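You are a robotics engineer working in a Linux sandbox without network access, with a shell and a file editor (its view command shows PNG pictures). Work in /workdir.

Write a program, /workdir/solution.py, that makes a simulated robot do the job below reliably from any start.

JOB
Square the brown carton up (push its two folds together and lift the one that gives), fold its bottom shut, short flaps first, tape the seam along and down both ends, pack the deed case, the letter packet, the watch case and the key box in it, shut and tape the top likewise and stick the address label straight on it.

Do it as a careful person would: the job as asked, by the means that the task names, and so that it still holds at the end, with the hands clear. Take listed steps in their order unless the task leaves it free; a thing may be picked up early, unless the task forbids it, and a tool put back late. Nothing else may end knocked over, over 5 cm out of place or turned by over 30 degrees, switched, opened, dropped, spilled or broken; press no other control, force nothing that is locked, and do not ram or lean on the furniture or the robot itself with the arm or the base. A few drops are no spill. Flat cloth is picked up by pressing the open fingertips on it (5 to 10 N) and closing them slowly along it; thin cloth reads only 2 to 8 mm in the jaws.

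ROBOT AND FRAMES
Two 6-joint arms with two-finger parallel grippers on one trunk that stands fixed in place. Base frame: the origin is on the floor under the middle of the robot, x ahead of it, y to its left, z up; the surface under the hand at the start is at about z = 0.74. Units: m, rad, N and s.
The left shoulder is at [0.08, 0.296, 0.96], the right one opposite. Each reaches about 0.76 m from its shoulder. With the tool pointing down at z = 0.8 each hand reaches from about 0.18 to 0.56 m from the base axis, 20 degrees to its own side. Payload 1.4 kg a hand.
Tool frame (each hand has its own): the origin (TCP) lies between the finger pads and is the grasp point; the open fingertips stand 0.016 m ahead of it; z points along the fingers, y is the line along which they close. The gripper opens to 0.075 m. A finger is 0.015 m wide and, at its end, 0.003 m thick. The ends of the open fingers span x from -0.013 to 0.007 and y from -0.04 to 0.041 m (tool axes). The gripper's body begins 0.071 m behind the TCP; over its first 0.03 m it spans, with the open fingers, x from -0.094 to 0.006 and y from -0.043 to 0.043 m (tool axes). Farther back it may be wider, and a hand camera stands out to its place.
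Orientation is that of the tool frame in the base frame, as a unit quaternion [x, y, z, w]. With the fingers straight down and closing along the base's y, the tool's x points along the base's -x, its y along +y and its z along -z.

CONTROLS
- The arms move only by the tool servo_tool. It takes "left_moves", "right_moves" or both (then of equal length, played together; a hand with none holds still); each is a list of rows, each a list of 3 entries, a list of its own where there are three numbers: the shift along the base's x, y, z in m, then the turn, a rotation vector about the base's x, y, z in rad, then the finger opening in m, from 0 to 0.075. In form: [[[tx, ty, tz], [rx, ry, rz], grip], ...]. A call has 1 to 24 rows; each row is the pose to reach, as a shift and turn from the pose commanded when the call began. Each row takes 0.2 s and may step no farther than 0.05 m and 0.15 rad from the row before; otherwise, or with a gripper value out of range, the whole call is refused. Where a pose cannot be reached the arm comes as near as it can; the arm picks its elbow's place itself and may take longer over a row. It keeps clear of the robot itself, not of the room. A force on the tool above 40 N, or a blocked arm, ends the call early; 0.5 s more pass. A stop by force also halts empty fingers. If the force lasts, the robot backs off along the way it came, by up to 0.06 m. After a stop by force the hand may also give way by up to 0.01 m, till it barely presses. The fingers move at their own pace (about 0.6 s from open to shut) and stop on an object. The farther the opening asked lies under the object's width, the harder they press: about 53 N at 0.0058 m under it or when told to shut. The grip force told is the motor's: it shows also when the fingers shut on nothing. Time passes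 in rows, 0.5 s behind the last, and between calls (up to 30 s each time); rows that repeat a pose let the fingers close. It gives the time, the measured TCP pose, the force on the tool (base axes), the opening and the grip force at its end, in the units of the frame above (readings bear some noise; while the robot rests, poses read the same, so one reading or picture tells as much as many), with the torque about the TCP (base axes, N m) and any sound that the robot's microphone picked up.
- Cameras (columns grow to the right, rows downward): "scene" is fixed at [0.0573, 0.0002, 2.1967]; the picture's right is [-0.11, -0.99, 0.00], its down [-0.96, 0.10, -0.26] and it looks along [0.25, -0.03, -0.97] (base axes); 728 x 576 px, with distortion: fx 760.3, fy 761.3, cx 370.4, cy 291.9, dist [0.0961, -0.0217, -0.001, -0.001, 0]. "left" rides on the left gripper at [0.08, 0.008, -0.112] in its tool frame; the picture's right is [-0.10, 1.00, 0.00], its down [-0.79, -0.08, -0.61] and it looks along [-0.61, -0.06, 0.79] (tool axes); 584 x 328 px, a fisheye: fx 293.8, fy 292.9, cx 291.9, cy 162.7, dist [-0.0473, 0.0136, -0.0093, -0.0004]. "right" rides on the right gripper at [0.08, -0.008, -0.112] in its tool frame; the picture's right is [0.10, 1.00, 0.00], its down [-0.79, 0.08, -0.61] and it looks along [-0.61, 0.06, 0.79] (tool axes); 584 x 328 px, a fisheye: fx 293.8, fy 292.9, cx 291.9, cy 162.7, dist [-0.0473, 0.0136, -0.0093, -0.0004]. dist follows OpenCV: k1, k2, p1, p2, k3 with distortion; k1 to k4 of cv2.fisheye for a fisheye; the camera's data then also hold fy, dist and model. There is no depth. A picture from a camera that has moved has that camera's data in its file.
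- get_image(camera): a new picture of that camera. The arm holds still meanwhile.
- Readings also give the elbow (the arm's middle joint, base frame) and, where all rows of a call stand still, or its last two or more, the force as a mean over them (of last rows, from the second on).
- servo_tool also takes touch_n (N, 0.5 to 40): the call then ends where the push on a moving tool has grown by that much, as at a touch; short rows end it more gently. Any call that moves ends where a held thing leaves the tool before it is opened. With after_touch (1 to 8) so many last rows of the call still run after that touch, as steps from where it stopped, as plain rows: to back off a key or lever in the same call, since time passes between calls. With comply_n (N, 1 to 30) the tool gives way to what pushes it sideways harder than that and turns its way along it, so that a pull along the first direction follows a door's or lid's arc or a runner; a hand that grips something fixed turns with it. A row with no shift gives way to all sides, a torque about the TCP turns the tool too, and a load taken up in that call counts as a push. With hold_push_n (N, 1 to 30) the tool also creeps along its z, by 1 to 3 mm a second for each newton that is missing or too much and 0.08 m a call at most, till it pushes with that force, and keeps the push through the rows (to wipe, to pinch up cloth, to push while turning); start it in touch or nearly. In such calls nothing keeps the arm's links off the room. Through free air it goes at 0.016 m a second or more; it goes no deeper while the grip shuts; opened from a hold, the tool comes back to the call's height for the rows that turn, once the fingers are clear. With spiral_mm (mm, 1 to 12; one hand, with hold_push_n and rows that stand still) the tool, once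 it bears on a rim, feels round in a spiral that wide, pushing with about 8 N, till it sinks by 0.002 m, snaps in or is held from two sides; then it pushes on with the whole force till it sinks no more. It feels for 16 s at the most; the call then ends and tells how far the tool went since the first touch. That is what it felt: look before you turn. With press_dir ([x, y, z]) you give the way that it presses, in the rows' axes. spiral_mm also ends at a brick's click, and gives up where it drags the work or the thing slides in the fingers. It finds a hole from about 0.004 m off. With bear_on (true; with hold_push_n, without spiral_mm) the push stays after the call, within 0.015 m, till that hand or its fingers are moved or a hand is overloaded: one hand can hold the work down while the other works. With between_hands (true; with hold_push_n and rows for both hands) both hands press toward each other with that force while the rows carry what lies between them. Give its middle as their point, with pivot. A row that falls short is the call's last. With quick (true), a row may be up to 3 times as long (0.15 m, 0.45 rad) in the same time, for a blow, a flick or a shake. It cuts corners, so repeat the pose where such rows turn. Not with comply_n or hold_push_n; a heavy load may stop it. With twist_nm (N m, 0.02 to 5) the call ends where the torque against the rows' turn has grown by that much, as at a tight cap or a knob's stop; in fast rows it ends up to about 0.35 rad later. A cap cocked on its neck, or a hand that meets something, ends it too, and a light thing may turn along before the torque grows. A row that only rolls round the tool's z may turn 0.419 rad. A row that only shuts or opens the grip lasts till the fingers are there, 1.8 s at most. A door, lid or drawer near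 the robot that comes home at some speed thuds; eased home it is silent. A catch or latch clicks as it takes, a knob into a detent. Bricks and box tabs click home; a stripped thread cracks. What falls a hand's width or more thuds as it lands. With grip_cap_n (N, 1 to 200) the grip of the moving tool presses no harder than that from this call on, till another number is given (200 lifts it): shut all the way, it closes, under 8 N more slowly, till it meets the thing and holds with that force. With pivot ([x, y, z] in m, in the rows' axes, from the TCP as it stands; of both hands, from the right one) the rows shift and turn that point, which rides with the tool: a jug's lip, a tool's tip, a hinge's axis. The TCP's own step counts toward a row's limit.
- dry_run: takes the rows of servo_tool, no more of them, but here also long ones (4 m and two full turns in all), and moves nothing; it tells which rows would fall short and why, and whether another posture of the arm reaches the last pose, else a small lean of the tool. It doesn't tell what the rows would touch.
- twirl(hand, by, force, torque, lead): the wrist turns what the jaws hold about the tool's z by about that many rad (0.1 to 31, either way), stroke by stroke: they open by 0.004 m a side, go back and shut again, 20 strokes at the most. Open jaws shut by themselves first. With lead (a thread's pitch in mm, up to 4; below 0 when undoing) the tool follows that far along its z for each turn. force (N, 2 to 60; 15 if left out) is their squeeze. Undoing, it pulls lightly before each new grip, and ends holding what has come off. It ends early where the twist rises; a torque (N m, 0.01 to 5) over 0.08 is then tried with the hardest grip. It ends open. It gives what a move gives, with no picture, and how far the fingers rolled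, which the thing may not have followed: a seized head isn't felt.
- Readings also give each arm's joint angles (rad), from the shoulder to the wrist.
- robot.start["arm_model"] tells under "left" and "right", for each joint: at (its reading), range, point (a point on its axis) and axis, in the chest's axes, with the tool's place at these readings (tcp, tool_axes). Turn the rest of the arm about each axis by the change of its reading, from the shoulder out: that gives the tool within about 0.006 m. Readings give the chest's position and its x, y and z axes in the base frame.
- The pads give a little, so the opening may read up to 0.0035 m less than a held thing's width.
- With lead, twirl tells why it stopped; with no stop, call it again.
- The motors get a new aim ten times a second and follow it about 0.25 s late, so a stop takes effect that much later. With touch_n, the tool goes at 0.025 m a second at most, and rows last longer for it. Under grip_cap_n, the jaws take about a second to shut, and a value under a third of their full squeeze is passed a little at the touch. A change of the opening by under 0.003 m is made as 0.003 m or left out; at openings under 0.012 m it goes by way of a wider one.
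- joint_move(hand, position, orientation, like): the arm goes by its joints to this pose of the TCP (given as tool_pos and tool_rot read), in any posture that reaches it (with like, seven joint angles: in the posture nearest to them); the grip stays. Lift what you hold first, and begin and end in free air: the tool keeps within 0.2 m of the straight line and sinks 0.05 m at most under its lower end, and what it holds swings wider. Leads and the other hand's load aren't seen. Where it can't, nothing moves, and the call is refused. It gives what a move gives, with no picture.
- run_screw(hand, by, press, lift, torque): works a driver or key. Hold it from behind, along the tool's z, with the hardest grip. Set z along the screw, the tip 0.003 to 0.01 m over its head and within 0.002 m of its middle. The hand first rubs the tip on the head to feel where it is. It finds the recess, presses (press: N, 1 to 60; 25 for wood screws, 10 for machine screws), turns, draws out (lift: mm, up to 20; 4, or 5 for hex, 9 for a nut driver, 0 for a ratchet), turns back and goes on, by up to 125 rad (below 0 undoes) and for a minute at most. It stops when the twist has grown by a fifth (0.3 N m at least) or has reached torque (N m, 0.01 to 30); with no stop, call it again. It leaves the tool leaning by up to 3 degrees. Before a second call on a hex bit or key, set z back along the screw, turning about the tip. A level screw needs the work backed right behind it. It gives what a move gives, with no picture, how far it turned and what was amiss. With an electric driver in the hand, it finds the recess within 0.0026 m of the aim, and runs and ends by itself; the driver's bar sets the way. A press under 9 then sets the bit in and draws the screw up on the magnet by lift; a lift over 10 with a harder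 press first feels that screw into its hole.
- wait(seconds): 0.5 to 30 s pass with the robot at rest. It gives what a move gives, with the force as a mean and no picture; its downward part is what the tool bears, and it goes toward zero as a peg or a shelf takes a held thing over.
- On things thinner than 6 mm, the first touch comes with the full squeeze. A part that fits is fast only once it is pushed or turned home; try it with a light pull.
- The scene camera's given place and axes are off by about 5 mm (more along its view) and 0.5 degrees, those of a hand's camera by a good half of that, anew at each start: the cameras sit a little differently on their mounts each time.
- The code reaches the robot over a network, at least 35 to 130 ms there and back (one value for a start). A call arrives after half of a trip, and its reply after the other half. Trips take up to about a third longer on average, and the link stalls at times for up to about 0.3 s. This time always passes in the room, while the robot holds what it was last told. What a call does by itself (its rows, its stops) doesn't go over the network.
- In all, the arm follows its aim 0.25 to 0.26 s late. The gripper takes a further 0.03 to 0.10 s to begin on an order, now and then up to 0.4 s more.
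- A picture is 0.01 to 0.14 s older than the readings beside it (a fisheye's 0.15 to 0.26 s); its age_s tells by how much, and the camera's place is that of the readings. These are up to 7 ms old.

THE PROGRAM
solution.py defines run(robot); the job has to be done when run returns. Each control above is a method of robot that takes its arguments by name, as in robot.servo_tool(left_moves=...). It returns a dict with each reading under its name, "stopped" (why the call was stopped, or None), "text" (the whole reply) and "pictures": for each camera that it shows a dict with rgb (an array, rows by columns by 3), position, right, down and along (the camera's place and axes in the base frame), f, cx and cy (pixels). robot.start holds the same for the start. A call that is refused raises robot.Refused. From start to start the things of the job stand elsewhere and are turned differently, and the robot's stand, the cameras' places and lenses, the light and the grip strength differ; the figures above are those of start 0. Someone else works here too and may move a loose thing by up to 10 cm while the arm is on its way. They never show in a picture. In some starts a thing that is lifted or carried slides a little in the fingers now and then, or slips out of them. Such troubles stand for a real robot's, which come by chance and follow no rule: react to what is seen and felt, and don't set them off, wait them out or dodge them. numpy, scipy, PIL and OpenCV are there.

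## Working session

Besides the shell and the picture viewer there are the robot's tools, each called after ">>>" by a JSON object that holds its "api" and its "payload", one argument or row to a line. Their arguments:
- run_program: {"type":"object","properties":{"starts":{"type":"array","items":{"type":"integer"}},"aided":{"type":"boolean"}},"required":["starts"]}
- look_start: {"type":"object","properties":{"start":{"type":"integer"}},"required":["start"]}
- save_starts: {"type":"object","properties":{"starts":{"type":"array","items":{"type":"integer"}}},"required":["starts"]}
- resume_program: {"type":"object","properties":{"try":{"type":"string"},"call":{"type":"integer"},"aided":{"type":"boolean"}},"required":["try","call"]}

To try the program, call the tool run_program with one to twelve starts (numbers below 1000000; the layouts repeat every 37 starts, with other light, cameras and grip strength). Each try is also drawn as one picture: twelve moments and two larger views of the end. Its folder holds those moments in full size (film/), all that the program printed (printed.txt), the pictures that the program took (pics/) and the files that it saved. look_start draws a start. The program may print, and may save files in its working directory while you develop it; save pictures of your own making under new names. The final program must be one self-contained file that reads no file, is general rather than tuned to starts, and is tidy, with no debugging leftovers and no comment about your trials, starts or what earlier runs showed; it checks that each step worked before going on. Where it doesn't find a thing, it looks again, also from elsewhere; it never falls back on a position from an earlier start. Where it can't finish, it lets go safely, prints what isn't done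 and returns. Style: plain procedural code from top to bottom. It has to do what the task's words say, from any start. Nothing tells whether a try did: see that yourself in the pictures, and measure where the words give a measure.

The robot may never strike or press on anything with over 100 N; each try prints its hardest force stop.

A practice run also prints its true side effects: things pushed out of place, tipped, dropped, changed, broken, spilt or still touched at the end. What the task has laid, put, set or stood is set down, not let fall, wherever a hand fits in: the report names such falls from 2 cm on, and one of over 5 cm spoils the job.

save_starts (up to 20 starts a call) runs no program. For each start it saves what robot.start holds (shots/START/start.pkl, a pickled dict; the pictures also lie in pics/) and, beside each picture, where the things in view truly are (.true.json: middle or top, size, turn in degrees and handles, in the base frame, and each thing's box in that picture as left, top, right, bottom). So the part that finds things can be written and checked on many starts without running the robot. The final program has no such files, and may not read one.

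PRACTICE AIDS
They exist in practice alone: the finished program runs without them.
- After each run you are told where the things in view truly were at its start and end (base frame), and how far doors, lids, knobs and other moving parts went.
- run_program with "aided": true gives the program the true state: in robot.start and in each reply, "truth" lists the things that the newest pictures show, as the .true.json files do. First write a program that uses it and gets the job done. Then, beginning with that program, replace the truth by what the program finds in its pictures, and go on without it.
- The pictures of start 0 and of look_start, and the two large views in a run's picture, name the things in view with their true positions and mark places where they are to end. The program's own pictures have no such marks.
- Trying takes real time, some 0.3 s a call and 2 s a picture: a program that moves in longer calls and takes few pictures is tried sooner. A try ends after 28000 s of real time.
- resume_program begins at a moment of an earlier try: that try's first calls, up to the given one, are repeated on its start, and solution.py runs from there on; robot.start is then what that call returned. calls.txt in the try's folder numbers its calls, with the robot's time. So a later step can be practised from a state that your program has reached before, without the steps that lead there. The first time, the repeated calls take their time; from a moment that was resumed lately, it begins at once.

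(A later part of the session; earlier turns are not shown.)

```bash
cd /workdir; cat dev/src/c_see.py dev/src/d_things.py
```

```text
# ---------------------------------------------------------------- pictures
# Colours are (log red/green, log blue/green, log green), each less the table top's.

COLOURS = {
    "table": lambda r, b, v: (np.hypot(r, b) < 0.08) & (v > -1.1),
    "card": lambda r, b, v: (r > 0.24) & (r < 0.62) & (b < -0.15) & (b > -0.52) & (b < 0.25 - r),
    "tape": lambda r, b, v: (r > 0.36) & (r < 0.95) & (b < -0.52),
    "red": lambda r, b, v: (r > 0.72) & (b < -0.06) & (b > -0.35),
    "wine": lambda r, b, v: (r > 0.6) & (b > -0.06) & (b < 0.11),
    "pink": lambda r, b, v: (r > 0.36) & (b > 0.06) & (b > 0.3 * r - 0.07) & (b < 0.7 * r) & (v > -0.6),
    "blue": lambda r, b, v: (b > 0.28) & (r < 0.25) & (r > -0.15) & (v < -0.2),
    "green": lambda r, b, v: (r < -0.04) & (b < -0.1) & (r + b < -0.2),
    "white": lambda r, b, v: (r > 0.13) & (r < 0.36) & (abs(b) < 0.14) & (v > 0.15),
    "dark": lambda r, b, v: (r > 0.1) & (r < 0.3) & (b > -0.05) & (b < 0.2) & (v < -0.25),
}


def pixel_rays(picture):
    """The direction of every pixel in the camera's axes."""
    rows, columns = np.indices(picture["rgb"].shape[:2])
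    x, y = (columns - picture["cx"]) / picture["f"], (rows - picture["cy"]) / picture["fy"]
    k = picture["dist"]
    if picture["model"] == "fisheye":
        angle = radius = np.hypot(x, y) + 1e-9
        for _ in range(10):
            angle = radius / np.polyval([*k[3::-1], 1], angle ** 2)
        return np.dstack([np.sin(angle) * x / radius, np.sin(angle) * y / radius, np.cos(angle)])
    a, b = x, y
    for _ in range(10):
        r2 = a * a + b * b
        scale = np.polyval([k[4], k[1], k[0], 1], r2)
        a, b = ((x - 2 * k[2] * a * b - k[3] * (r2 + 2 * a * a)) / scale,
                (y - k[2] * (r2 + 2 * b * b) - 2 * k[3] * a * b) / scale)
    return unit(np.dstack([a, b, np.ones_like(a)]))


def camera_pose(view, errors=None):
    """Where a picture was truly taken from, given the errors of the arm and of the camera's mount."""
    place, axes = view["given"]
    if view["camera"] == "scene":
        mount = STATE.get("scene mount", np.zeros(6)) if errors is None else errors
        return place + mount[:3], rot(mount[3:]) @ axes
    arm = ARM[view["camera"]]
    offset, shift, mount = (arm["offset"], arm["shift"], arm["mount"]) if errors is None else np.split(errors, [6, 9])
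    read, true = view["tool"], chain(view["camera"], view["joints"] + offset)
    return (true[0] + shift + true[1] @ (read[1].T @ (place - read[0]) + mount[:3]),
            true[1] @ rot(mount[3:]) @ read[1].T @ axes)


def on_level(view, rays, height):
    """Where rays meet a level plane; far away if they don't."""
    place, axes = camera_pose(view)
    rays = rays @ axes.T
    return place + rays * ((height - place[2]) / np.minimum(rays[..., 2:], -1e-3))


def view_of(camera, picture):
    if ("rays", camera) not in STATE:
        STATE["rays", camera] = pixel_rays(picture)
    view = {"camera": camera, "rays": STATE["rays", camera], "f": picture["f"],
            "given": (np.array(picture["position"], float),
                      np.column_stack([picture[name] for name in ("right", "down", "along")]))}
    if camera in HANDS:
        view.update(joints=read_joints(camera), tool=chain(camera, read_joints(camera))[:2])
    logs = np.log(cv2.GaussianBlur(picture["rgb"].astype(np.float32), (0, 0), 0.7) + 6)
    colour = np.dstack([logs[..., 0] - logs[..., 1], logs[..., 2] - logs[..., 1], logs[..., 1]])
    ground = on_level(view, view["rays"][::3, ::3], TABLE)
    sample = colour[::3, ::3][(abs(ground[..., 0] - 0.5) < 0.2) & (abs(ground[..., 1]) < 0.65)]
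    sample = sample[sample[:, 2] > 3.8]
    known = STATE["table"].get(camera)
    if known is None:
        known = np.median(sample[abs(sample[:, 0] - np.percentile(sample[:, 0], 10)) < 0.05], axis=0)
    sample = sample[np.hypot(*(sample[:, :2] - known[:2]).T) < 0.06]
    if len(sample) > 400:
        known = np.r_[np.median(sample[:, :2], axis=0), np.percentile(sample[:, 2], 65)]
    STATE["table"][camera] = known
    view["colour"] = colour - known.astype(np.float32)
    return view


def look(camera):
    return view_of(camera, STATE["robot"].get_image(camera=camera)["pictures"][camera])


def mask_of(view, *names):
    return np.any([COLOURS[name](*view["colour"].transpose(2, 0, 1)) for name in names], axis=0)


def grown(mask, pixels):
    kernel = cv2.getStructuringElement(cv2.MORPH_ELLIPSE, (2 * abs(pixels) + 1,) * 2)
    return (cv2.dilate if pixels > 0 else cv2.erode)(mask.astype(np.uint8), kernel) > 0


def share_of(view, colour, middle, axes, half):
    """How much of the bare or covered card in a rectangle has a colour."""
    place, turn = camera_pose(view)
    eye, rays = (place - middle) @ axes, view["rays"] @ (turn.T @ axes)
    length = -eye[2] / (rays[..., 2:] + 1e-9)
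    inside = (abs(eye[:2] + rays[..., :2] * length) < half).all(-1) & (length[..., 0] > 0)
    return mask_of(view, colour)[inside].sum() / max(mask_of(view, colour, "card")[inside].sum(), 0.3 * inside.sum(), 1)


def within_table(points):
    """How far points lie inside the table's edges."""
    low, high = STATE["table edges"]
    return np.minimum(points[..., :2] - low, high - points[..., :2]).min(-1)


def blobs(view, mask, height, join=2, overhang=0.01):
    """The patches of a mask that lie over the table, largest first: (area, points at that height, mask)."""
    ground = on_level(view, view["rays"], height)
    mask = mask & (within_table(ground) > -overhang)
    area = abs(np.cross(np.gradient(ground, axis=0), np.gradient(ground, axis=1))[..., 2])
    count, labels = cv2.connectedComponents(grown(mask, join).astype(np.uint8))
    areas = np.bincount(labels[mask], area[mask], count)
    patches = [(areas[i], mask & (labels == i)) for i in np.argsort(-areas)[:6] if i and areas[i] > 5e-5]
    return [(size, ground[patch], patch) for size, patch in patches]


def outline(view, inside, outside=None, level=0.13, measure=None):
    """Rays along the border between two masks, placed between the pixels by the colour's change."""
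    outside = mask_of(view, "table") if outside is None else outside
    measure = (np.hypot(view["colour"][..., 0], view["colour"][..., 1]) if measure is None else measure) - level
    border = grown(inside, 3) & grown(outside, 3)
    found = []
    for down, right in ((1, 0), (0, 1)):
        height, width = border.shape[0] - down, border.shape[1] - right
        a, b = measure[:height, :width], measure[down:, right:]
        at = border[:height, :width] & border[down:, right:] & (a * b < 0)
        share = (a[at] / (a[at] - b[at]))[:, None]
        found.append(view["rays"][:height, :width][at] * (1 - share) + view["rays"][down:, right:][at] * share)
    found = unit(np.vstack(found))
    return found[::len(found) // 500 + 1]


def rim_edges(rays, corners):
    """For each ray, the two corners (in camera axes) of the nearest edge of a convex body's outline."""
    first, second = np.nonzero(~np.eye(len(corners), dtype=bool))
    normals = unit(np.cross(corners[first], corners[second]) + 1e-15)
    rim = np.flatnonzero((normals @ corners.T).max(1) < 1e-9)
    nearest = rim[(rays @ normals[rim].T).argmax(1)]
    return first[nearest], second[nearest]


def fit_outlines(outlines, model, start, spread, tolerances=(16, 8, 4, 2, 1.2, 1.2)):
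    """Adjusts numbers till convex bodies match outlines (view, rays). model(numbers) gives for each outline
    the camera's pose and the body's corners. Returns the numbers, each outline's misses in pixels
    and how unsure each number is."""
    def seen(numbers):
        return [(corners - pose[0]) @ pose[1] for pose, corners in model(numbers)]

    def misses(numbers, edges):
        return [view["f"] * (rays * unit(np.cross(corners[i], corners[j]))).sum(1)
                for (view, rays), corners, (i, j) in zip(outlines, seen(numbers), edges)]

    numbers, spread = np.array(start, float), np.asarray(spread, float)
    for tolerance in np.repeat(tolerances, 2):
        edges = [rim_edges(rays, corners) for (_, rays), corners in zip(outlines, seen(numbers))]
        miss = np.concatenate(misses(numbers, edges))
        slopes = np.column_stack([(np.concatenate(misses(numbers + 1e-5 * e, edges)) - miss) * 1e5
                                  for e in np.eye(len(numbers))])
        weighted = slopes.T * (0.1 / (tolerance ** 2 + miss ** 2) / (1 + (miss / tolerance / 2) ** 2))
        doubt = np.linalg.inv(weighted @ slopes + np.diag(spread ** -2))
        numbers = numbers - doubt @ (weighted @ miss + (numbers - start) / spread ** 2)
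    edges = [rim_edges(rays, corners) for (_, rays), corners in zip(outlines, seen(numbers))]
    return numbers, misses(numbers, edges), np.sqrt(doubt.diagonal())


def placed(corners, spot):
    """A body's corners when it stands on the table at a spot (x, y, turn)."""
    return corners @ yawed(spot[2]).T + [spot[0], spot[1], TABLE]


def fit_on_table(outlines, bodies, starts, spread=(0.05, 0.05, 0.6)):
    """The best spot of a thing, one body an outline, and the share of the outlines that it explains."""
    cameras = [camera_pose(view) for view, _ in outlines]
    fits = [fit_outlines(outlines, lambda spot: [(c, placed(b, spot)) for c, b in zip(cameras, bodies)], start, spread)
            for start in starts]
    return max(((spot, (abs(np.concatenate(miss)) < 1.5).mean()) for spot, miss, _ in fits), key=lambda fit: fit[1])


def viewing_pose(hand, eyes, target, twist=0.0, raised=0.2):
    """A free pose with the hand's camera at one of the eyes and the target clear of the fingers, or None."""
    s = SIDE[hand]
    mount = axes_from([-0.61, -0.06 * s, 0.79], np.array([-0.1 * s, 1, 0]))
    beside = balls_now(other_hand(hand))
    for eye in np.array(eyes, float):
        choices = []
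        for roll in np.arange(0, 2 * np.pi, 0.15):
            axes = axes_from(target - eye, unit([0.3, 0.5, 0.1])) @ yawed(roll) @ rot([-raised, 0, 0]) @ mount.T
            pose = (eye - axes @ [0.08, 0.008 * s, -0.112], axes)
            if reach_margin(hand, pose) > 0.12:
                choices.append((abs(joints_for(hand, pose)[5] - twist), roll, pose))
        for _, _, pose in sorted(choices):
            if gaps(hand, pose, beside, opening=OPEN).min() > 0.025:
                return pose
    return None


def look_from(hand, eyes, target, **options):
    pose = viewing_pose(hand, eyes, np.asarray(target, float), **options)
    if pose is None:
        return None
    travel({hand: pose})
    pause()
    return look(hand)


# ---------------------------------------------------------------- the things on the table

def both_ends(points):
    return np.array([(s * x, y, z) for s in (-1, 1) for x, y, z in points])


def lying(angle):
    """The corners of the carton that lies on its front wall, its end walls risen by an angle.
    x runs along the tube from that wall's middle, y toward the left fold."""
    over, up, card = 0.16 * np.cos(angle), 0.16 * np.sin(angle), 0.004 * np.sin(angle)
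    return both_ends([(0.13, 0.118 + card, 0.0003), (0.13, 0.118 + card, 0.0069), (0.13, 0.12 + card - over, 0.0071 + up),
                      (0.13, -0.117 - card - over, 0.0071 + up), (0.13, -0.117 - card - over, 0.0005 + up),
                      (0.13, -0.12 - card, 0.0003)])


# The flat carton's flaps differ in length, so each side also has a finer shape of its own.
FLAT = lying(0.035)
FLAT_LEFT = both_ends([(0.1306, 0.1184, 0.0003), (0.1306, 0.1184, 0.0033), (0.1264, 0.1184, 0.0069),
                       (0.1306, -0.3, 0.0003), (0.1306, -0.3, 0.0033), (0.1264, -0.3, 0.0222)])
FLAT_RIGHT = both_ends([(0.1306, -0.2772, 0.0127), (0.1306, -0.2772, 0.0095), (0.1264, -0.2772, 0.0061),
                        (0.1306, 0.2, 0.0127), (0.1306, 0.2, 0.0095), (0.1264, 0.2, -0.0114)])
GOODS = {"deed case": ((0.16, 0.036, 0.036), "wine"), "letter packet": ((0.112, 0.054, 0.024), "pink"),
         "watch case": ((0.075, 0.052, 0.032), "blue"), "key box": ((0.07, 0.045, 0.026), "green")}
FEEDER = np.array([0.12, 0.118, 0.075])


def standing(size):
    return box_corners(np.array(size) / 2) + [0, 0, size[2] / 2]


LABEL = np.array([0.114, 0.076])
ROLL = np.array([(0.033 + 0.055 * np.cos(a), 0.007 + 0.055 * np.sin(a), z) for a in np.arange(20) * np.pi / 10 for z in (0.008, 0.057)])
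HANDLE = standing([0.128, 0.022, 0.03]) + [-0.088, -0.017, 0.014]


def box_round(body, spot):
    return placed((body.max(0) + body.min(0)) / 2, spot), yawed(spot[2]), np.ptp(body, axis=0) / 2


def note(name, spot, *bodies):
    """Remembers where a thing stands, and the boxes round its bodies that the arms keep off."""
    THINGS[name] = {"spot": np.array(spot, float), "body": bodies[0], "boxes": [box_round(body, spot) for body in bodies]}


def spot_of(name):
    return THINGS[name]["spot"].copy()


def rectangle_round(points):
    """Middle, direction of the long side, length and width of the least rectangle round points."""
    (x, y), (a, b), degrees = cv2.minAreaRect((points[:, :2] * 1000).astype(np.float32))
    return np.array([x / 1000, y / 1000, wrap(np.radians(degrees + (a < b) * 90), np.pi)]), max(a, b) / 1000, min(a, b) / 1000


def flat_outline(view):
    patches = blobs(view, grown(mask_of(view, "card"), -1), TABLE + 0.01, join=4)
    if not patches or patches[0][0] < 0.01:
        return None, np.zeros((0, 3))
    return patches[0][1], outline(view, grown(patches[0][2], 1), level=0.2)


def find_lying_carton(view):
    """Notes the carton that is not yet squared, and tells by what angle its end walls have risen."""
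    points, rays = flat_outline(view)
    if len(rays) < 80:
        raise Trouble("the carton is not to be found")
    (x, y, turn), _, _ = rectangle_round(points)
    starts = [[*(yawed(t) @ [0, 0.08, 0] + [x, y, 0])[:2], t] for t in (wrap(turn + np.pi / 2, np.pi), 0.0)]
    fits = {angle: fit_on_table([(view, rays)], [lying(angle)], starts) for angle in (0.035, 0.2, 0.35, 0.5, 0.65)}
    angle = max(fits, key=lambda angle: fits[angle][1] + 0.1 * (angle < 0.1))
    if fits[angle][1] < 0.45:
        raise Trouble("the carton is not to be made out")
    note("carton", fits[angle][0], lying(angle))
    return angle


def tube(height, angle=np.pi / 2):
    """The corners of the upright carton whose end walls stand at an angle to its long walls."""
    return standing([0.166, 0.246, height]) @ [[np.sin(angle), -np.cos(angle), 0], Y, Z]


def near(view, rays, point, radius):
    """Which rays pass within a radius of a point."""
    place, axes = camera_pose(view)
    way = (point - place) @ axes
    return (np.linalg.norm(np.cross(rays, way), axis=-1) < radius) & (rays @ way > 0)


def find_carton(body, cameras=("scene",), views=(), angles=()):
    """Fits the squared carton to new pictures and notes it. With angles, body is a function of the
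    walls' angle, and the one that fits is returned."""
    spot, shape = THINGS["carton"]["spot"], body if angles else lambda angle: body
    middle = placed(shape(np.pi / 2).mean(0), spot)
    outlines, starts = [], [spot]
    for view in [*views, *map(look, cameras)]:
        card = grown(grown(mask_of(view, "card"), -2), 2) & near(view, view["rays"], middle, 0.29)
        rays = outline(view, card, level=0.2)
        if len(rays) > 30:
            outlines.append((view, rays))
            if view["camera"] == "scene":
                starts.append(spot + (np.median(on_level(view, view["rays"][card], middle[2]), axis=0) - middle))
    if not outlines:
        return None
    poses = [camera_pose(view) for view, _ in outlines]
    fits = [fit_outlines(outlines, lambda n: [(pose, placed(shape(n[3]), n)) for pose in poses], [*start, angle],
                         [0.02, 0.02, 0.2, 0.2]) for start in starts for angle in angles or [np.pi / 2]]
    shares = [(abs(np.concatenate(fit[1])) < 2).mean() for fit in fits]
    numbers, _, doubt = fits[np.round(shares, 1).argmax()]
    STATE["fit"] = max(shares), doubt, [len(rays) for _, rays in outlines]
    if max(shares) < 0.5 or (doubt[:3] > [0.003, 0.003, 0.03]).any():
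        return None
    note("carton", numbers[:3], shape(numbers[3]))
    return numbers[3]


def locate_carton(body, angles=(), free=HANDS):
    """Finds the squared carton; if need be with the free hands out of the way, or through their cameras."""
    found = find_carton(body, angles=angles)
    if found is None:
        park(free)
        found = find_carton(body, angles=angles)
    if found is None:
        middle = placed(0.08 * Z, THINGS["carton"]["spot"])
        views = [look_from(hand, [(x, 0.3 * SIDE[hand], 1.1) for x in (0.3, 0.25, 0.35)], middle) for hand in free]
        found = find_carton(body, views=[view for view in views if view], angles=angles)
    if found is None:
        raise Trouble("the carton is not to be seen as it should stand")
    return found


def expect_carton():
    """Makes sure that the carton has not been moved while the hands came to it."""
    before = THINGS["carton"]
    find_carton(before["body"])
    if apart(spot_of("carton"), before["spot"]) > 0.018:
        raise Trouble("the carton has been moved")
    THINGS["carton"] = before


def top_of(height):
    """The middle and the axes of the upright carton at a height."""
    spot = THINGS["carton"]["spot"]
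    return placed(height * Z, spot), yawed(wrap(spot[2], np.pi))


def good_outline(view, name):
    """The outline of one of the goods in a view, with a first guess at its spot; None if it does not show."""
    size, colour = GOODS[name]
    own = mask_of(view, colour)
    for _, points, patch in blobs(view, own & grown(grown(own, -1), 3), TABLE + size[2], join=3 if view["camera"] == "scene" else 6):
        spot, length, width = rectangle_round(points)
        if 0.55 * size[0] < length < size[0] + 0.07 and 0.6 * size[2] < width < size[1] + 0.06:
            if colour == "pink":
                patch = ~grown(mask_of(view, "table"), 2) & near(view, view["rays"], points.mean(0), 0.065)
            return (view, outline(view, grown(patch, 1), level=0.1 if colour == "pink" else 0.14)), spot
    return None


def find_good(name, views):
    """Notes one of the goods that lies flat or, after a fall, on its side or end."""
    found = [seen for seen in (good_outline(view, name) for view in views) if seen and len(seen[0][1]) > 30]
    if not found:
        return False
    starts, fits = [found[0][1] + [0, 0, turn] for turn in (0, 0.8, 1.57, -0.8)], []
    for order in ([0, 1, 2], [0, 2, 1], [1, 2, 0]):
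        body = standing(np.array(GOODS[name][0])[order])
        spot, share = fit_on_table([seen for seen, _ in found], [body] * len(found), starts, (0.02, 0.02, 0.6))
        fits.append((share - 0.2 * (np.ptp(body[:, 2]) != size_of(name)[2]), spot, body))
    share, spot, body = max(fits, key=lambda fit: fit[0])
    STATE["fit"] = share
    if share < (0.42 if name == "letter packet" else 0.6):
        return False
    note(name, spot, body)
    STATE["size", name] = np.ptp(body, axis=0)
    return True


def size_of(name):
    """Length, width and height of one of the goods as it was last seen to rest."""
    return STATE.get(("size", name), GOODS[name][0])


def note_gun(spot):
    note("gun", spot, ROLL, HANDLE, standing([0.07, 0.05, 0.06]) + [0.12, -0.037, 0])


def gun_outlines(view):
    """The outlines of the tape gun's roll and handle in a view, with a first guess at its spot."""
    red, tape = grown(mask_of(view, "red"), -1), mask_of(view, "tape")
    for _, hub, disc in blobs(view, red, TABLE + 0.055, join=1):
        if tape[grown(disc, 7) & ~grown(disc, 4)].mean() < 0.4:
            continue
        hub = hub.mean(0)
        for _, grip, patch in blobs(view, red & near(view, view["rays"], hub, 0.21), TABLE + 0.045, join=1, overhang=0.2):
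            grip = grip.mean(0)
            if 0.08 < np.linalg.norm(hub - grip) < 0.17:
                turn = np.arctan2(hub[1] - grip[1], hub[0] - grip[0]) - 0.195
                spot = np.r_[(hub - yawed(turn) @ ROLL.mean(0))[:2], turn]
                roll = grown(tape, -1) & near(view, view["rays"], placed(ROLL.mean(0), spot), 0.07)
                redness, blueness, light = cv2.split(view["colour"])
                behind = (redness < 0.45) & (blueness > -0.25) & (light > -0.7)
                return [(view, outline(view, grown(roll, 1), behind, 0.38, -blueness)),
                        (view, outline(view, grown(patch, 1), behind, 0.58, redness))], spot
    return None


def find_gun(views):
    found = [seen for seen in map(gun_outlines, views) if seen and min(len(rays) for _, rays in seen[0]) > 15]
    if not found:
        return False
    spot, share = fit_on_table([one for both, _ in found for one in both], [ROLL, HANDLE] * len(found), [found[0][1]], (0.02, 0.02, 0.2))
    STATE["fit"] = share
    if share > 0.5:
        note_gun(spot)
    return share > 0.5


def label_outline(view):
    pale = (view["colour"][..., 2] > 0.15) & (view["colour"][..., 0] > 0.1) & (abs(view["colour"][..., 1]) < 0.17)
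    dark = mask_of(view, "dark")
    for _, points, patch in blobs(view, pale & grown(grown(pale, -1), 2), TABLE + FEEDER[2], join=2):
        spot, length, width = rectangle_round(points)
        whole = cv2.fillConvexPoly(np.zeros(patch.shape, np.uint8), cv2.convexHull(cv2.findNonZero(patch.astype(np.uint8))), 1) > 0
        if abs(length - 0.114) < 0.02 and abs(width - 0.076) < 0.015 and dark[grown(whole, 5) & ~grown(whole, 2)].mean() > 0.25:
            light = np.where(grown(whole, -1), 9, np.exp(view["colour"][..., 2]))
            level = (np.percentile(np.exp(view["colour"][patch, 2]), 75) + np.where(grown(dark, 3), np.median(light[dark]), 1)) / 2
            return (view, outline(view, whole, ~whole, level, np.minimum(light, 2 * level))), spot
    return None


def find_label(views):
    found = [seen for seen in map(label_outline, views) if seen]
    if not found:
        return False
    body = standing([*LABEL, 0.0002]) + FEEDER * Z
    spot, share = fit_on_table([seen for seen, _ in found], [body] * len(found), [found[0][1]], (0.02, 0.02, 0.2))
    STATE["fit"] = share
    if share > 0.6:
        note("feeder", spot, standing(FEEDER) + 0.026 * X, body)
    return share > 0.6


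def find(name, views):
    return find_good(name, views) if name in GOODS else {"gun": find_gun, "feeder": find_label}[name](views)


def locate(name, free=HANDS):
    """Looks for a thing from above, then with the free hands out of the way, then through their cameras."""
    if find(name, [look("scene")]):
        return
    park(free)
    if find(name, [look("scene")]):
        return
    places = [(x, y * SIDE[hand]) for hand in free for x, y in ((0.3, 0.5), (0.45, 0.55), (0.65, 0.4), (0.65, 0.15), (0.35, 0.25))]
    if name in THINGS:
        places = [placed(-0.05 * X * (name == "gun"), spot_of(name))[:2]] + sorted(places, key=lambda place: -place[1] * spot_of(name)[1])
    for x, y in places:
        hand, target = HANDS[int(y < 0)], np.array([x, y, TABLE])
        view = hand in free and look_from(hand, [(out, y, 1.07) for out in (0.8 * x, 0.4, 0.33)], target, raised=0.05)
        if view and find(name, [view]):
            return
    raise Trouble("the %s is not to be found" % name)


def expect(hand, name):
    """Has a close look at a thing, notes it anew and makes sure that it has not been moved."""
    pause()
    before = spot_of(name)
    if not find(name, [look(hand)]) and not find(name, [look("scene")]):
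        raise Trouble("the %s is gone" % name)
    spot = THINGS[name]["spot"]
    spot[2] = before[2] + wrap(spot[2] - before[2], 2 * np.pi if name == "gun" else np.pi)
    if apart(spot, before) > 0.025:
        raise Trouble("the %s has been moved" % name)


def find_table(view):
    ground = on_level(view, view["rays"][grown(mask_of(view, "table"), -3)], TABLE)
    STATE["table edges"] = np.percentile(ground[within_table(ground) > 0, :2], [0.2, 99.8], axis=0) + [[-0.008], [0.008]]


def find_poster(view):
    """Notes the board with the instructions, which leans back from its foot."""
    behind = on_level(view, view["rays"], TABLE)[..., 0] > 0.5
    for area, points, _ in blobs(view, grown(mask_of(view, "white"), -1) & behind, TABLE, join=1)[:1]:
        if area > 0.03:
            ys = np.linspace(*np.percentile(points[:, 1], [0.5, 99.5]), 40)
            xs = np.array([points[abs(points[:, 1] - y) < 0.006, 0].min(initial=2) for y in ys])
            slope, x = siegelslopes(xs, ys)
            y = np.percentile(ys[abs(xs - x - slope * ys) < 0.008], [0, 100]).mean()
            foot = np.array([x + slope * y, y, -np.arctan(slope)])
            axes = yawed(foot[2]) @ rot(0.6 * Y)
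            board = placed(0 * Z, foot) + axes @ [0.025, 0, 0.15], axes, np.array([0.03, 0.23, 0.17])
            THINGS["poster"] = {"spot": foot, "boxes": [board]}


def mount_by_fingers(views):
    """How far a hand's camera sits off its given place, by where the open fingertips show in all its views."""
    corners = np.array([[0.0048, -0.0387, 0.016], [0.0048, 0.0387, 0.016]])
    light = np.max([view["colour"][..., 2] for view in views], axis=0)
    tool, (place, axes) = views[0]["tool"], views[0]["given"]
    eye, rays = (place - tool[0]) @ tool[1], views[0]["rays"] @ (axes.T @ tool[1])
    points, seen = eye + rays * (TIP[2] - eye[2]) / np.maximum(rays[..., 2:], 0.01), []
    for corner in corners:
        window = (abs(points - corner) < 0.018).all(-1)
        finger = points[window & (light < np.percentile(light[window], 60) - 0.3)]
        if len(finger) < 20:
            raise Trouble("the fingers do not show")
        seen.append(finger[finger[:, 0] > finger[:, 0].max() - 0.0012].mean(0))
    return corners.mean(0) - eye - (np.mean(seen, axis=0) - eye) * np.ptp(corners[:, 1]) / (seen[1] - seen[0])[1]


def calibrate():
    """Learns the errors of the joints' readings and of the cameras' mounts from views of the flat carton."""
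    set_opening(HANDS, OPEN)
    park()
    find_lying_carton(look("scene"))
    views = []
    for hand in HANDS:
        s = SIDE[hand]
        for eye, twist in (((0.3, 0.3, 1.05), 0), ((0.45, 0.25, 1.0), 1.2), ((0.5, 0.08, 1.0), 1.5), ((0.36, 0.02, 1.0), 0),
                           ((0.24, 0.05, 0.98), -1.3), ((0.3, 0.2, 1.12), -1.3), ((0.22, 0.25, 0.98), 0)):
            middle = placed(np.array([0, -0.08, 0]), THINGS["carton"]["spot"])
            eye = np.array(eye) * [1, s, 1]
            views.append(look_from(hand, [eye, eye + 0.04 * Z, eye + [-0.04, 0.04 * s, 0.04]], middle, twist=twist * s))
        park([hand])
    views.append(look("scene"))
    outlines = [(view, flat_outline(view)[1]) for view in views if view]
    outlines = [(view, rays) for view, rays in outlines if len(rays) > 50]
    bodies = [FLAT] * len(outlines)
    parts = {"scene": slice(3, 9), "left": slice(9, 24), "right": slice(24, 39)}
    arm_spread = [0.011, 0.009, 0.009, 0.02, 0.03, 0.011] + [0.002] * 3 + [0.0007] * 3 + [0.004] * 3
    spread = [0.05, 0.05, 0.1] + [0.005] * 3 + [0.007] * 3 + arm_spread * 2
    start = np.r_[THINGS["carton"]["spot"], np.zeros(36)]
    for hand in HANDS:
        own = [view for view in views if view and view["camera"] == hand]
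        if len(own) < 5:
            raise Trouble("there is no room to view the carton")
        start[parts[hand]][9:12] = mount_by_fingers(own)

    def model(numbers):
        return [(camera_pose(view, numbers[parts[view["camera"]]]), placed(body, numbers))
                for (view, _), body in zip(outlines, bodies)]

    numbers = fit_outlines(outlines, model, start, spread)[0]
    sides = []
    for view, rays in outlines:
        place, axes = camera_pose(view, numbers[parts[view["camera"]]])
        ways = rays @ axes.T
        ground = place + ways * (TABLE + 0.006 - place[2]) / np.minimum(ways[:, 2:], -1e-3)
        x, y, _ = ((ground - placed(np.zeros(3), numbers)) @ yawed(numbers[2])).T
        sides += [((view, rays[side & (abs(x) > 0.06)]), body) for side, body in ((y > -0.03, FLAT_LEFT), (y < -0.13, FLAT_RIGHT))]
    outlines, bodies = zip(*[side for side in sides if len(side[0][1]) > 5])
    numbers, misses, _ = fit_outlines(outlines, model, start, spread)
    good = [view["camera"] for (view, _), miss in zip(outlines, misses) if (abs(miss) < 1.5).mean() > 0.7]
    if min(good.count(hand) for hand in HANDS) < 9:
        raise Trouble("the views of the carton do not agree")
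    STATE["scene mount"] = numbers[parts["scene"]]
    for hand in HANDS:
        ARM[hand].update(zip(("offset", "shift", "mount"), np.split(numbers[parts[hand]], [6, 9])))
        ARM[hand]["aim"] = true_pose(hand)
    note("carton", numbers[:3], FLAT)


def survey():
    park()
    view = look("scene")
    find_table(view)
    find_poster(view)
    find_lying_carton(view)
    for name in [name for name in (*GOODS, "gun", "feeder") if not find(name, [view])]:
        locate(name)
```

```bash
cd /workdir; cat dev/src/e_carton.py dev/src/f_flaps.py
```

```text
# ---------------------------------------------------------------- squaring and turning the carton

HALF = np.array([0.051, 0.123, 0.083])
SLACK = 0.75
ONE_END_SHUT, BOTH_ENDS_SHUT = 0.1836, 0.1052


def folds_held(spot, force, angle=0.035, lean=0.7, gap=0.0, above=0.0):
    """Both hands' shut fingers in the folds, when the end walls have risen by an angle."""
    axes, wall = yawed(spot[2]), np.array([0, -np.cos(angle), np.sin(angle)])
    points = {"left": (0.12 + gap) * Y, "right": 0.161 * wall - (0.118 + gap) * Y}
    pushes = {"left": -(force * np.cos(angle) + np.sin(angle)) * Y, "right": -force * wall + np.sin(angle) * Y}
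    leans = {"left": -np.interp(angle, [0.9, 1.5], [0.25, 0.6]), "right": lean}
    return {hand: tip_pose(placed(points[hand] + (0.0025 + above + ARM[hand]["felt"]) * Z, spot),
                           axes @ rot(leans[hand] * X) @ DOWN, axes @ pushes[hand]) for hand in HANDS}


def raise_walls():
    """Pushes the lying carton's folds together and lifts the right one till the end walls stand upright."""
    spot = spot_of("carton")
    set_opening(HANDS, 0)
    travel(folds_held(spot, 0, gap=0.016, above=0.05))
    expect_carton()
    risen = find_carton(lying, ("scene", "right"), angles=(0.035, 0.3, 0.6))
    risen, spot = risen if risen and risen > 0.08 else 0.035, spot_of("carton")
    feel_table(folds_held(spot, 0, 0, gap=0.016, above=-0.0015))
    move(together([folds_held(spot, 0, risen, gap=0.016, above=0.005), folds_held(spot, 0, risen, gap=0.005)]), 0.006)
    angles = np.r_[[risen] * 6, np.linspace(risen, risen + 0.165, 5)[1:], np.linspace(risen + 0.165, np.pi / 2, 16)[1:]]
    forces = np.interp(angles + 2 * risen, [0.27, 0.36, 0.67], [16, 12, 6]) * np.minimum(1, np.arange(1, 26) / 6)
    play(together([folds_held(spot, force, angle) for force, angle in zip(forces, angles)]))
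    move({"left": [folds_held(spot, 0, np.pi / 2, gap=gap, above=above)["left"][:2]
                   for gap, above in ((0.013, 0.006), (0.025, 0.06), (0.07, 0.14))]}, 0.02)
    if not find_carton(lying(np.pi / 2)) or apart(spot_of("carton"), spot) > 0.025:
        raise Trouble("the carton's walls have not risen")


def rearing(start, end, up, depth=0.035):
    """The left jaws on the back wall's bottom flap, while the carton sags and rears up on its far end from spot to spot."""
    share = np.interp(up, [0.5, np.pi / 2], [0, 1])
    wall = yawed(np.interp(up, [0, 0.5], [0, SLACK - np.pi / 2])) @ X
    foot = (1 - share) * placed(0.131 * X, start) + share * placed(-0.083 * wall, end) + 0.02 * np.sin(np.pi * share ** 2) * Z
    carton, flap = (yawed(start[2] + share * (end[2] - start[2])) @ rot([0, a - np.pi / 2, 0]) for a in (up, max(up, 0.6)))
    edge = foot + carton @ (0.16 * wall + [0.003, 0, 0.262])
    return on_flap("left", (edge - flap @ [0.08, 0, 0.08], flap), X, tilt=0.7, reach=0.08 - depth, aside=0.015 - 0.6 * start[1])


def stand_up():
    """Takes the carton by a flap, while the right hand still holds its walls up, and stands it bottom up."""
    start, end = spot_of("carton"), np.array([0.4, -0.03, 0.6])
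    set_opening(["left"], 0.06)
    travel({"left": rearing(start, end, 0, -0.025)})
    move({"left": [rearing(start, end, 0)]}, 0.015)
    set_opening(["left"], 0.03)
    leaving = [folds_held(start, 0, 1.5 - 4 * gap, 0.7 - 2 * gap, gap, 0.6 * gap)["right"] for gap in (0.005, 0.05)]
    move({"right": leaving + [tip_pose(placed(np.array([0, -0.3, 0.2]), start), rot(-0.4 * Y) @ rot(0.5 * X) @ DOWN)],
          "left": [rearing(start, end, up) for up in (0.03, 0.2, 0.45)]}, 0.02, jaws={"left": 0})
    pinch(["left"])
    move({"left": [rearing(start, end, up) for up in np.linspace(0.6, np.pi / 2, 10)]}, 0.015, 0.08)
    set_opening(["left"], 0.05)
    move({"left": [shifted(rearing(start, end, np.pi / 2, -0.03), 0.04 * Y)]})
    note("carton", end, tube(0.262, SLACK))


def locate_slack_carton():
    """Finds the upright carton that is not yet square, and tells the angle between its walls."""
    return locate_carton(lambda angle: tube(0.262, angle), (0.6, 1.0))


def dragging(hand, start, end, point, tilt, roll=0.0):
    """Poses in which the fingertips press on a point of a thing and draw it from one spot to another."""
    middle, way = placed(point, (start + end) / 2), placed(point, end) - placed(point, start)
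    heading = heading_of(hand, middle) - (start[2] + end[2]) / 2

    def at(spot, above, push=(0, 0, 0)):
        tip = placed(point + (above + 0.007 * np.sin(tilt)) * Z, spot)
        return tip_pose(tip, yawed(spot[2] + heading) @ rot([0, -tilt, 0]) @ DOWN @ yawed(roll), push)

    pull = 2 * way / (np.linalg.norm(way) + 0.01) - 6 * Z
    return ([at(start, 0.05), at(start, 0.004), at(start, 0, -6 * Z)] + [at(spot, 0, pull) for spot in np.linspace(start, end, 4)]
            + [at(end, 0, -6 * Z), at(end, 0.004), at(end, 0.05)])


def drag(ways, opening=0.03):
    set_opening(ways, opening)
    travel({hand: way[0] for hand, way in ways.items()})
    move(ways, 0.012, 0.08)


def slide_flat(goal):
    """Draws the lying carton to a spot."""
    points = {"left": np.array([0, 0.06, 0.007]), "right": np.array([0, -0.17, 0.01])}
    for _ in range(4):
        park()
        risen, start = find_lying_carton(look("scene")), spot_of("carton")
        if apart(start, goal) < (0.017 if risen < 0.3 else 0.04):
            return
        drag({hand: max((dragging(hand, start, goal, points[hand] + x * X, tilt) for tilt in (0, 0.3, 0.55) for x in (-0.04, 0.04)),
                        key=lambda way: min(0.02, room(hand, way, 0.03))) for hand in HANDS})
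    raise Trouble("the flat carton did not slide")


def open_carton():
    slide_flat(STATE["opening spot"])
    raise_walls()
    stand_up()
    locate_slack_carton()


def fingertip_way(hand, frames, half, stance):
    """A hand's poses as it comes to a wall, bears on it through some frames (middle, axes) and leaves it."""
    s, (lean, tilt, roll) = SIDE[hand], stance
    tool = rot([0, -tilt, 0]) @ rot([-s * lean, 0, 0]) @ DOWN @ yawed(-s * roll)

    def at(frame, force, gap=0.0, above=0.0):
        out = s * frame[1][:, 1]
        return tip_pose(frame[0] + out * (half + 0.003 + gap) + above * Z, frame[1] @ tool, -force * out)

    first, last = frames[0], frames[-1]
    return ([at(first, 0, 0.03, 0.04), at(first, 0, 0.015), at(first, 0), at(first, 3)] + [at(frame, 8) for frame in frames]
            + [at(last, 0), at(last, 0, 0.015), at(last, 0, 0.03, 0.04)])


def fingertip_ways(frames, half):
    """The roomiest ways for both hands' shut fingers to take the carton by two opposite walls through some frames."""
    def score(hand, stance):
        way = fingertip_way(hand, frames, half, stance)
        return room(hand, way[::2] + way[-1:], 0) - 0.03 * (np.pi / 2 - stance[0] > GRIPPY)

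    tilts = (0.1, 0.5, 0.85, 1.05, 1.2)
    stances = [*itertools.product((0.93, 1.15), tilts, (-0.5, 0.1, 0.8)), *itertools.product([0.55], tilts, [0.1])]
    return {hand: fingertip_way(hand, frames, half, max(stances, key=partial(score, hand))) for hand in HANDS}


def carry_carton(frames, half, end, body):
    ways = fingertip_ways(frames, half)
    set_opening(HANDS, 0)
    travel({hand: ways[hand][0] for hand in HANDS})
    expect_carton()
    move(ways, 0.01, 0.07)
    note("carton", end, body)
    locate_carton(body)


def tipping(start, end, heights, toward):
    """Frames for a quarter turn of the carton away from the robot. Its middle has these heights before and after,
    and it is held so far toward the robot that its own weight turns it too."""
    def at(share, above):
        spot, angle = start + (end - start) * share, share * np.pi / 2
        up = heights[0] * np.cos(angle) + (heights[1] + toward) * np.sin(angle) + above
        return placed(np.array([-toward * np.cos(angle), 0, up]), spot), yawed(spot[2]) @ rot([0, 0.85 * angle, 0])

    return [at(0, 0)] + [at(share, 0.025) for share in np.linspace(0, 1, 7)] + [at(1, 0)]


def turning(start, end, height):
    """Frames for sliding the upright carton from one spot to another, and half its size between the hands."""
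    quarters = round((start[2] + end[2]) / np.pi)
    return ([(placed(height * Z, spot), yawed(spot[2] - quarters * np.pi / 2)) for spot in np.linspace(start, end, 7)],
            HALF[1 + quarters % 2])


def turn_to(goal, height):
    """Slides and turns the shut carton to a spot, stroke by stroke."""
    locate_carton(tube(height))
    for _ in range(7):
        start = spot_of("carton")
        rest = goal[2] - start[2]
        if abs(rest) < 0.1 and np.linalg.norm(goal[:2] - start[:2]) < 0.02:
            return
        stroke = 1.05 - wrap(np.sign(rest) * start[2] + 0.25, np.pi / 2)
        end = goal if abs(rest) < stroke else np.array([STATE["turning x"], goal[1], start[2] + np.sign(rest) * stroke])
        carry_carton(*turning(start, end, height - 0.025), end, tube(height))
    raise Trouble("the carton did not turn")


def tape_on_end(x, z):
    """Whether the right hand's camera sees tape at this place of the end wall on its side."""
    middle, axes = top_of(z)
    target = middle + axes @ [x, -HALF[1], 0]
    view = look_from("right", [target + [back, -0.16, up] for up in (0.13, 0.18, 0.23) for back in (0, -0.05, -0.1)], target)
    return bool(view) and share_of(view, "tape", target, axes @ rot([np.pi / 2, 0, 0]), 0.012) > 0.5


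def tip_once(before, after, end, heights, toward, tape):
    """Gives the carton a quarter turn, from one body to another, after which its tape has to show at a place."""
    locate_carton(before)
    start = spot_of("carton")
    start[2] = wrap(start[2], np.pi)
    carry_carton(tipping(start, end, heights, toward), HALF[1], end, after)
    if not tape_on_end(*tape):
        raise Trouble("the carton did not tip over")


def turn_over():
    upright, on_its_side = tube(ONE_END_SHUT), standing([ONE_END_SHUT, 0.246, 0.166]) - 0.0392 * X
    work = STATE["work spot"]
    roomy = work + max(0, 0.405 - work[0]) * (X - 1.5 * Y)
    persist(turn_to, roomy + round(spot_of("carton")[2] / np.pi) * np.pi * Z, ONE_END_SHUT)
    persist(tip_once, upright, on_its_side, roomy, (0.131, 0.083), 0.05, (0.03, 0.083))
    persist(tip_once, on_its_side, upright, work, (0.083, 0.0526), 0.033, (0, 0.023))


# ---------------------------------------------------------------- folding the flaps
# A rim is (middle, axes) of the carton's upper opening: x across it, away from the robot, y along it, z up.
# A flap is named by the direction in which its wall faces.

CARD = 0.0032


def on_flap(hand, rim, side, fold=0.0, lean=0.0, tilt=0.3, opening=CARD, force=0.0, reach=0.05, aside=0.015):
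    """The outer finger's tip on the outer face of a flap that is folded in by an angle. The tool leans
    outward across the hinge, and is tilted along it toward its camera's side."""
    camera = -X if side[1] else SIDE[hand] * Y
    along, face = Z * np.cos(fold) - side * np.sin(fold), side * np.cos(fold) + Z * np.sin(fold)
    point = side * [0.08, 0.12, 0] - 0.004 * abs(side[1]) * Z + aside * camera + reach * along + CARD * face
    leaning = rot(lean * np.cross(Z, side))
    axes = leaning @ axes_from(-Z * np.cos(tilt) - camera * np.sin(tilt), camera)
    return tip_pose(rim[0] + rim[1] @ (point - leaning @ side * opening / 2), rim[1] @ axes, rim[1] @ face * -force)


def astride_short_flaps(rim, angle, **options):
    """Both hands astride the short flaps, when the end walls stand at an angle to the long walls."""
    axes = rim[1] @ yawed(angle - np.pi / 2)
    return {hand: on_flap(hand, (rim[0] + 0.12 * s * (rim[1] - axes)[:, 1], axes), s * Y, **options)
            for hand, s in SIDE.items()}


def on_far_flap(rim, fold, aside=0.093, tilt=1.3):
    """The right jaws round the far long flap, from its end."""
    return on_flap("right", rim, X, fold, -fold, tilt, aside=aside)


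def against_near_flap(rim, fold, opening, force=0.0, gap=0.0):
    """The side of the left hand's farther fingertip on the near long flap."""
    pose = on_flap("left", rim, -X, fold, 0.1 + 0.13 * fold, 1.0, -opening, force, 0.062, 0.02)
    return shifted(pose, 0.004 * Z - rim[1] @ X * (gap + 0.005 * np.cos(fold)), pose[2])


def astride_seam(rim, push, above=0.0, back=0.0):
    """The left fingertips on the shut flaps, one on either side of the seam."""
    return tip_pose(rim[0] + rim[1] @ [0, 0.06 + back, above + 0.002], rim[1] @ axes_from(-Z * 0.54 - Y * 0.84, Y), rim[1] @ push)


def braced(hand, poses):
    """One hand's poses, while the other hand stays and pushes back as hard."""
    other = other_hand(hand)
    stay = shifted(ARM[other]["aim"], 0, *ARM[other]["aim"][2:])
    return {hand: poses, other: [shifted(stay, 0, stay[2] * Z - pose[2] * [1, 1, 0]) for pose in poses]}


def lag_of(hand):
    """How far the point that bears on the work stays behind its aim, in the direction of its push."""
    aim, true = ARM[hand]["aim"], true_pose(hand)
    return (aim[0] - true[0] + (aim[1] - true[1]) @ ARM[hand]["point"]) @ unit(aim[2])


def push_flap(hand, pose_at, stages, force):
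    """Pushes a flap through stages (fold, opening), harder where the finger lags. Tells the force that it took."""
    for start, end in zip(stages, stages[1:]):
        steps = np.linspace(start, end, 2 + int(10 * (end[0] - start[0])))[1:]
        play(braced(hand, [pose_at(*step, force) for step in steps]), {hand: end[1]})
        while end != stages[-1] and lag_of(hand) > 0.004:
            force += 0.5 + 150 * lag_of(hand)
            if force > 20:
                raise Trouble("a flap does not fold")
            play(braced(hand, [pose_at(*end, force)]))
    return force


def fold_short_flap(hand, rim, end, aside):
    """Bends the flap in between the jaws, opens them and pushes it on with the outer finger."""
    def pose_at(fold, opening, force):
        return on_flap(hand, rim, SIDE[hand] * Y, fold, np.interp(fold, [0.3, 0.75, 1.57, 2, 3.1], [-0.3, 0, 0.2, 0, -0.25]),
                       np.interp(fold, [0.3, 1.1], [0.3, 0.1]), opening, force + np.interp(fold, [2.5, 3.1], [0, 2]),
                       np.interp(fold, [0.3, 0.6, 1.3, 2.4], [0.05, 0.064, 0.064, 0.042]), aside)

    move({hand: [on_flap(hand, rim, SIDE[hand] * Y, fold, -fold, aside=aside) for fold in np.linspace(0, 0.3, 4)]}, 0.015)
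    push_flap(hand, pose_at, [(0.3, 0.014), (0.6, 0.03), (0.9, 0.04), (end, 0.04)], 4.5)


def fold_short_flaps(rim):
    """The right flap is creased far enough to stay down; the left one is held till the far long flap traps it."""
    fold_short_flap("right", rim, 3.15, 0.015)
    pause(2)
    play(braced("right", [on_flap("right", rim, -Y, fold, 0.3 - 0.17 * fold, 0.1, 0.04, 0, 0.045) for fold in np.linspace(3, 0.5, 10)]))
    move({"right": [on_flap("right", rim, -Y, 0, 0.3, 0.3, 0.04, reach=0.1),
                    shifted(on_flap("right", rim, -Y, 0, 0.5, 0.3, 0.04, reach=0.08), -0.08 * Y)],
          "left": [on_flap("left", rim, Y)]})
    travel({"right": on_far_flap(rim, 0, 0.145, 1.15)})
    move({"right": [on_far_flap(rim, 0)]}, 0.012)
    pinch(["right"])
    set_opening(["left"], 0.014)
    fold_short_flap("left", rim, 1.65, 0.045)
    play({"right": [on_far_flap(rim, fold) for fold in np.linspace(0, 0.75, 9)]})
    move({"left": [on_flap("left", rim, Y, 1.2, 0.3, 0.1, 0.04, 0, 0.065, 0.045),
                   shifted(on_flap("left", rim, Y, 0, 0.5, 0.2, 0.04, reach=0.07, aside=0.04), 0.08 * Y)]})


def fold_long_flaps(rim):
    """Folds the near flap against the hold on the far one, then that one too. The left hand ends holding both down."""
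    folds = [fold for fold in np.arange(0.85, 1.36, 0.05) if reach_margin("right", on_far_flap(rim, fold)) > 0.02] or [0.75]
    play({"right": [on_far_flap(rim, fold) for fold in np.linspace(0.75, folds[-1], 6)]})
    set_opening(["left"], 0)
    travel({"left": against_near_flap(rim, 0, 0, gap=0.04)})
    move({"left": [against_near_flap(rim, 0, 0)]}, 0.01)
    ARM["right"]["point"] = TIP + 0.1 * Z
    force = push_flap("left", partial(against_near_flap, rim), [(0, 0), (0.3, 0.013), (0.55, 0.025)], 6)
    play({"right": [shifted(on_far_flap(rim, fold), 0, ARM["right"]["aim"][2]) for fold in np.linspace(folds[-1], 0.7, 6)]})
    force = push_flap("left", partial(against_near_flap, rim), [(0.55, 0.025), (0.9, 0.04), (1.57, OPEN)], force)
    carry_nothing("right")
    pushing = [shifted(pose, 0.004 * Z, pose[2]) for t in np.linspace(0, 1, 12)
               for pose in [on_flap("right", rim, X, 0.5 + 1.07 * t, 0, 1.0, 0.05, force * t, 0.06, 0.05)]]
    move({"right": [on_far_flap(rim, 0.55), pushing[0]]}, 0.01, jaws={"right": 0.05})
    play(braced("right", pushing))
    STATE["holding push"] = -(2 * force + 2) * Z
    move({"left": [shifted(against_near_flap(rim, 1.57, OPEN), up * Z) for up in (0, 0.02)],
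          "right": [shifted(pushing[-1], 0, -1.7 * force * Z)]}, 0.01)
    move({"left": [astride_seam(rim, 0 * Z, 0.025)]}, 0.015, jaws={"left": 0.05})
    move({"left": [astride_seam(rim, 0 * Z), astride_seam(rim, -force * Z)]}, 0.01)
    move({"right": [shifted(pushing[-1], by) for by in (0.01 * Z, 0.05 * Z - 0.08 * Y)],
          "left": [astride_seam(rim, STATE["holding push"])]}, 0.01)


def pinch(hands):
    set_opening(hands, 0)
    if not all(0.0012 < opening_of(hand) < 0.008 for hand in hands):
        raise Trouble("a flap is not between the fingers")


def take_short_flaps(height, angle):
    rim = top_of(height)
    set_opening(HANDS, 0.05)
    travel(astride_short_flaps(rim, angle, reach=0.1, tilt=0.5))
    expect_carton()
    move(together([astride_short_flaps(rim, angle)]), 0.015)
    pinch(HANDS)


def bring_square(height, angle):
    """Takes the carton by its short flaps to the work spot, and its walls a little past square and back."""
    take_short_flaps(height, angle)
    start, end = spot_of("carton"), STATE["work spot"]
    stages = [*np.linspace([*start[:2], wrap(start[2], np.pi), angle], [*end, 1.57 + 0.25 * (1.57 - angle)], 6),
              [*end, 1.57 + 0.08 * (1.57 - angle)]]
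    move(together([astride_short_flaps((placed(height * Z, stage), yawed(stage[2])), stage[3]) for stage in stages]), 0.01, 0.06)
    note("carton", end, tube(height + 0.08))


def square_up():
    persist(open_carton)
    persist(lambda: bring_square(0.182, locate_slack_carton()))


def shut(height):
    """Folds the flaps of the carton that is held by the short ones, and keeps the left hand on them."""
    rim = top_of(height - CARD / 2)
    fold_short_flaps(rim)
    fold_long_flaps(rim)


def shut_top():
    persist(lambda: bring_square(BOTH_ENDS_SHUT - CARD / 2, locate_carton(tube(ONE_END_SHUT))))
    shut(BOTH_ENDS_SHUT)
```

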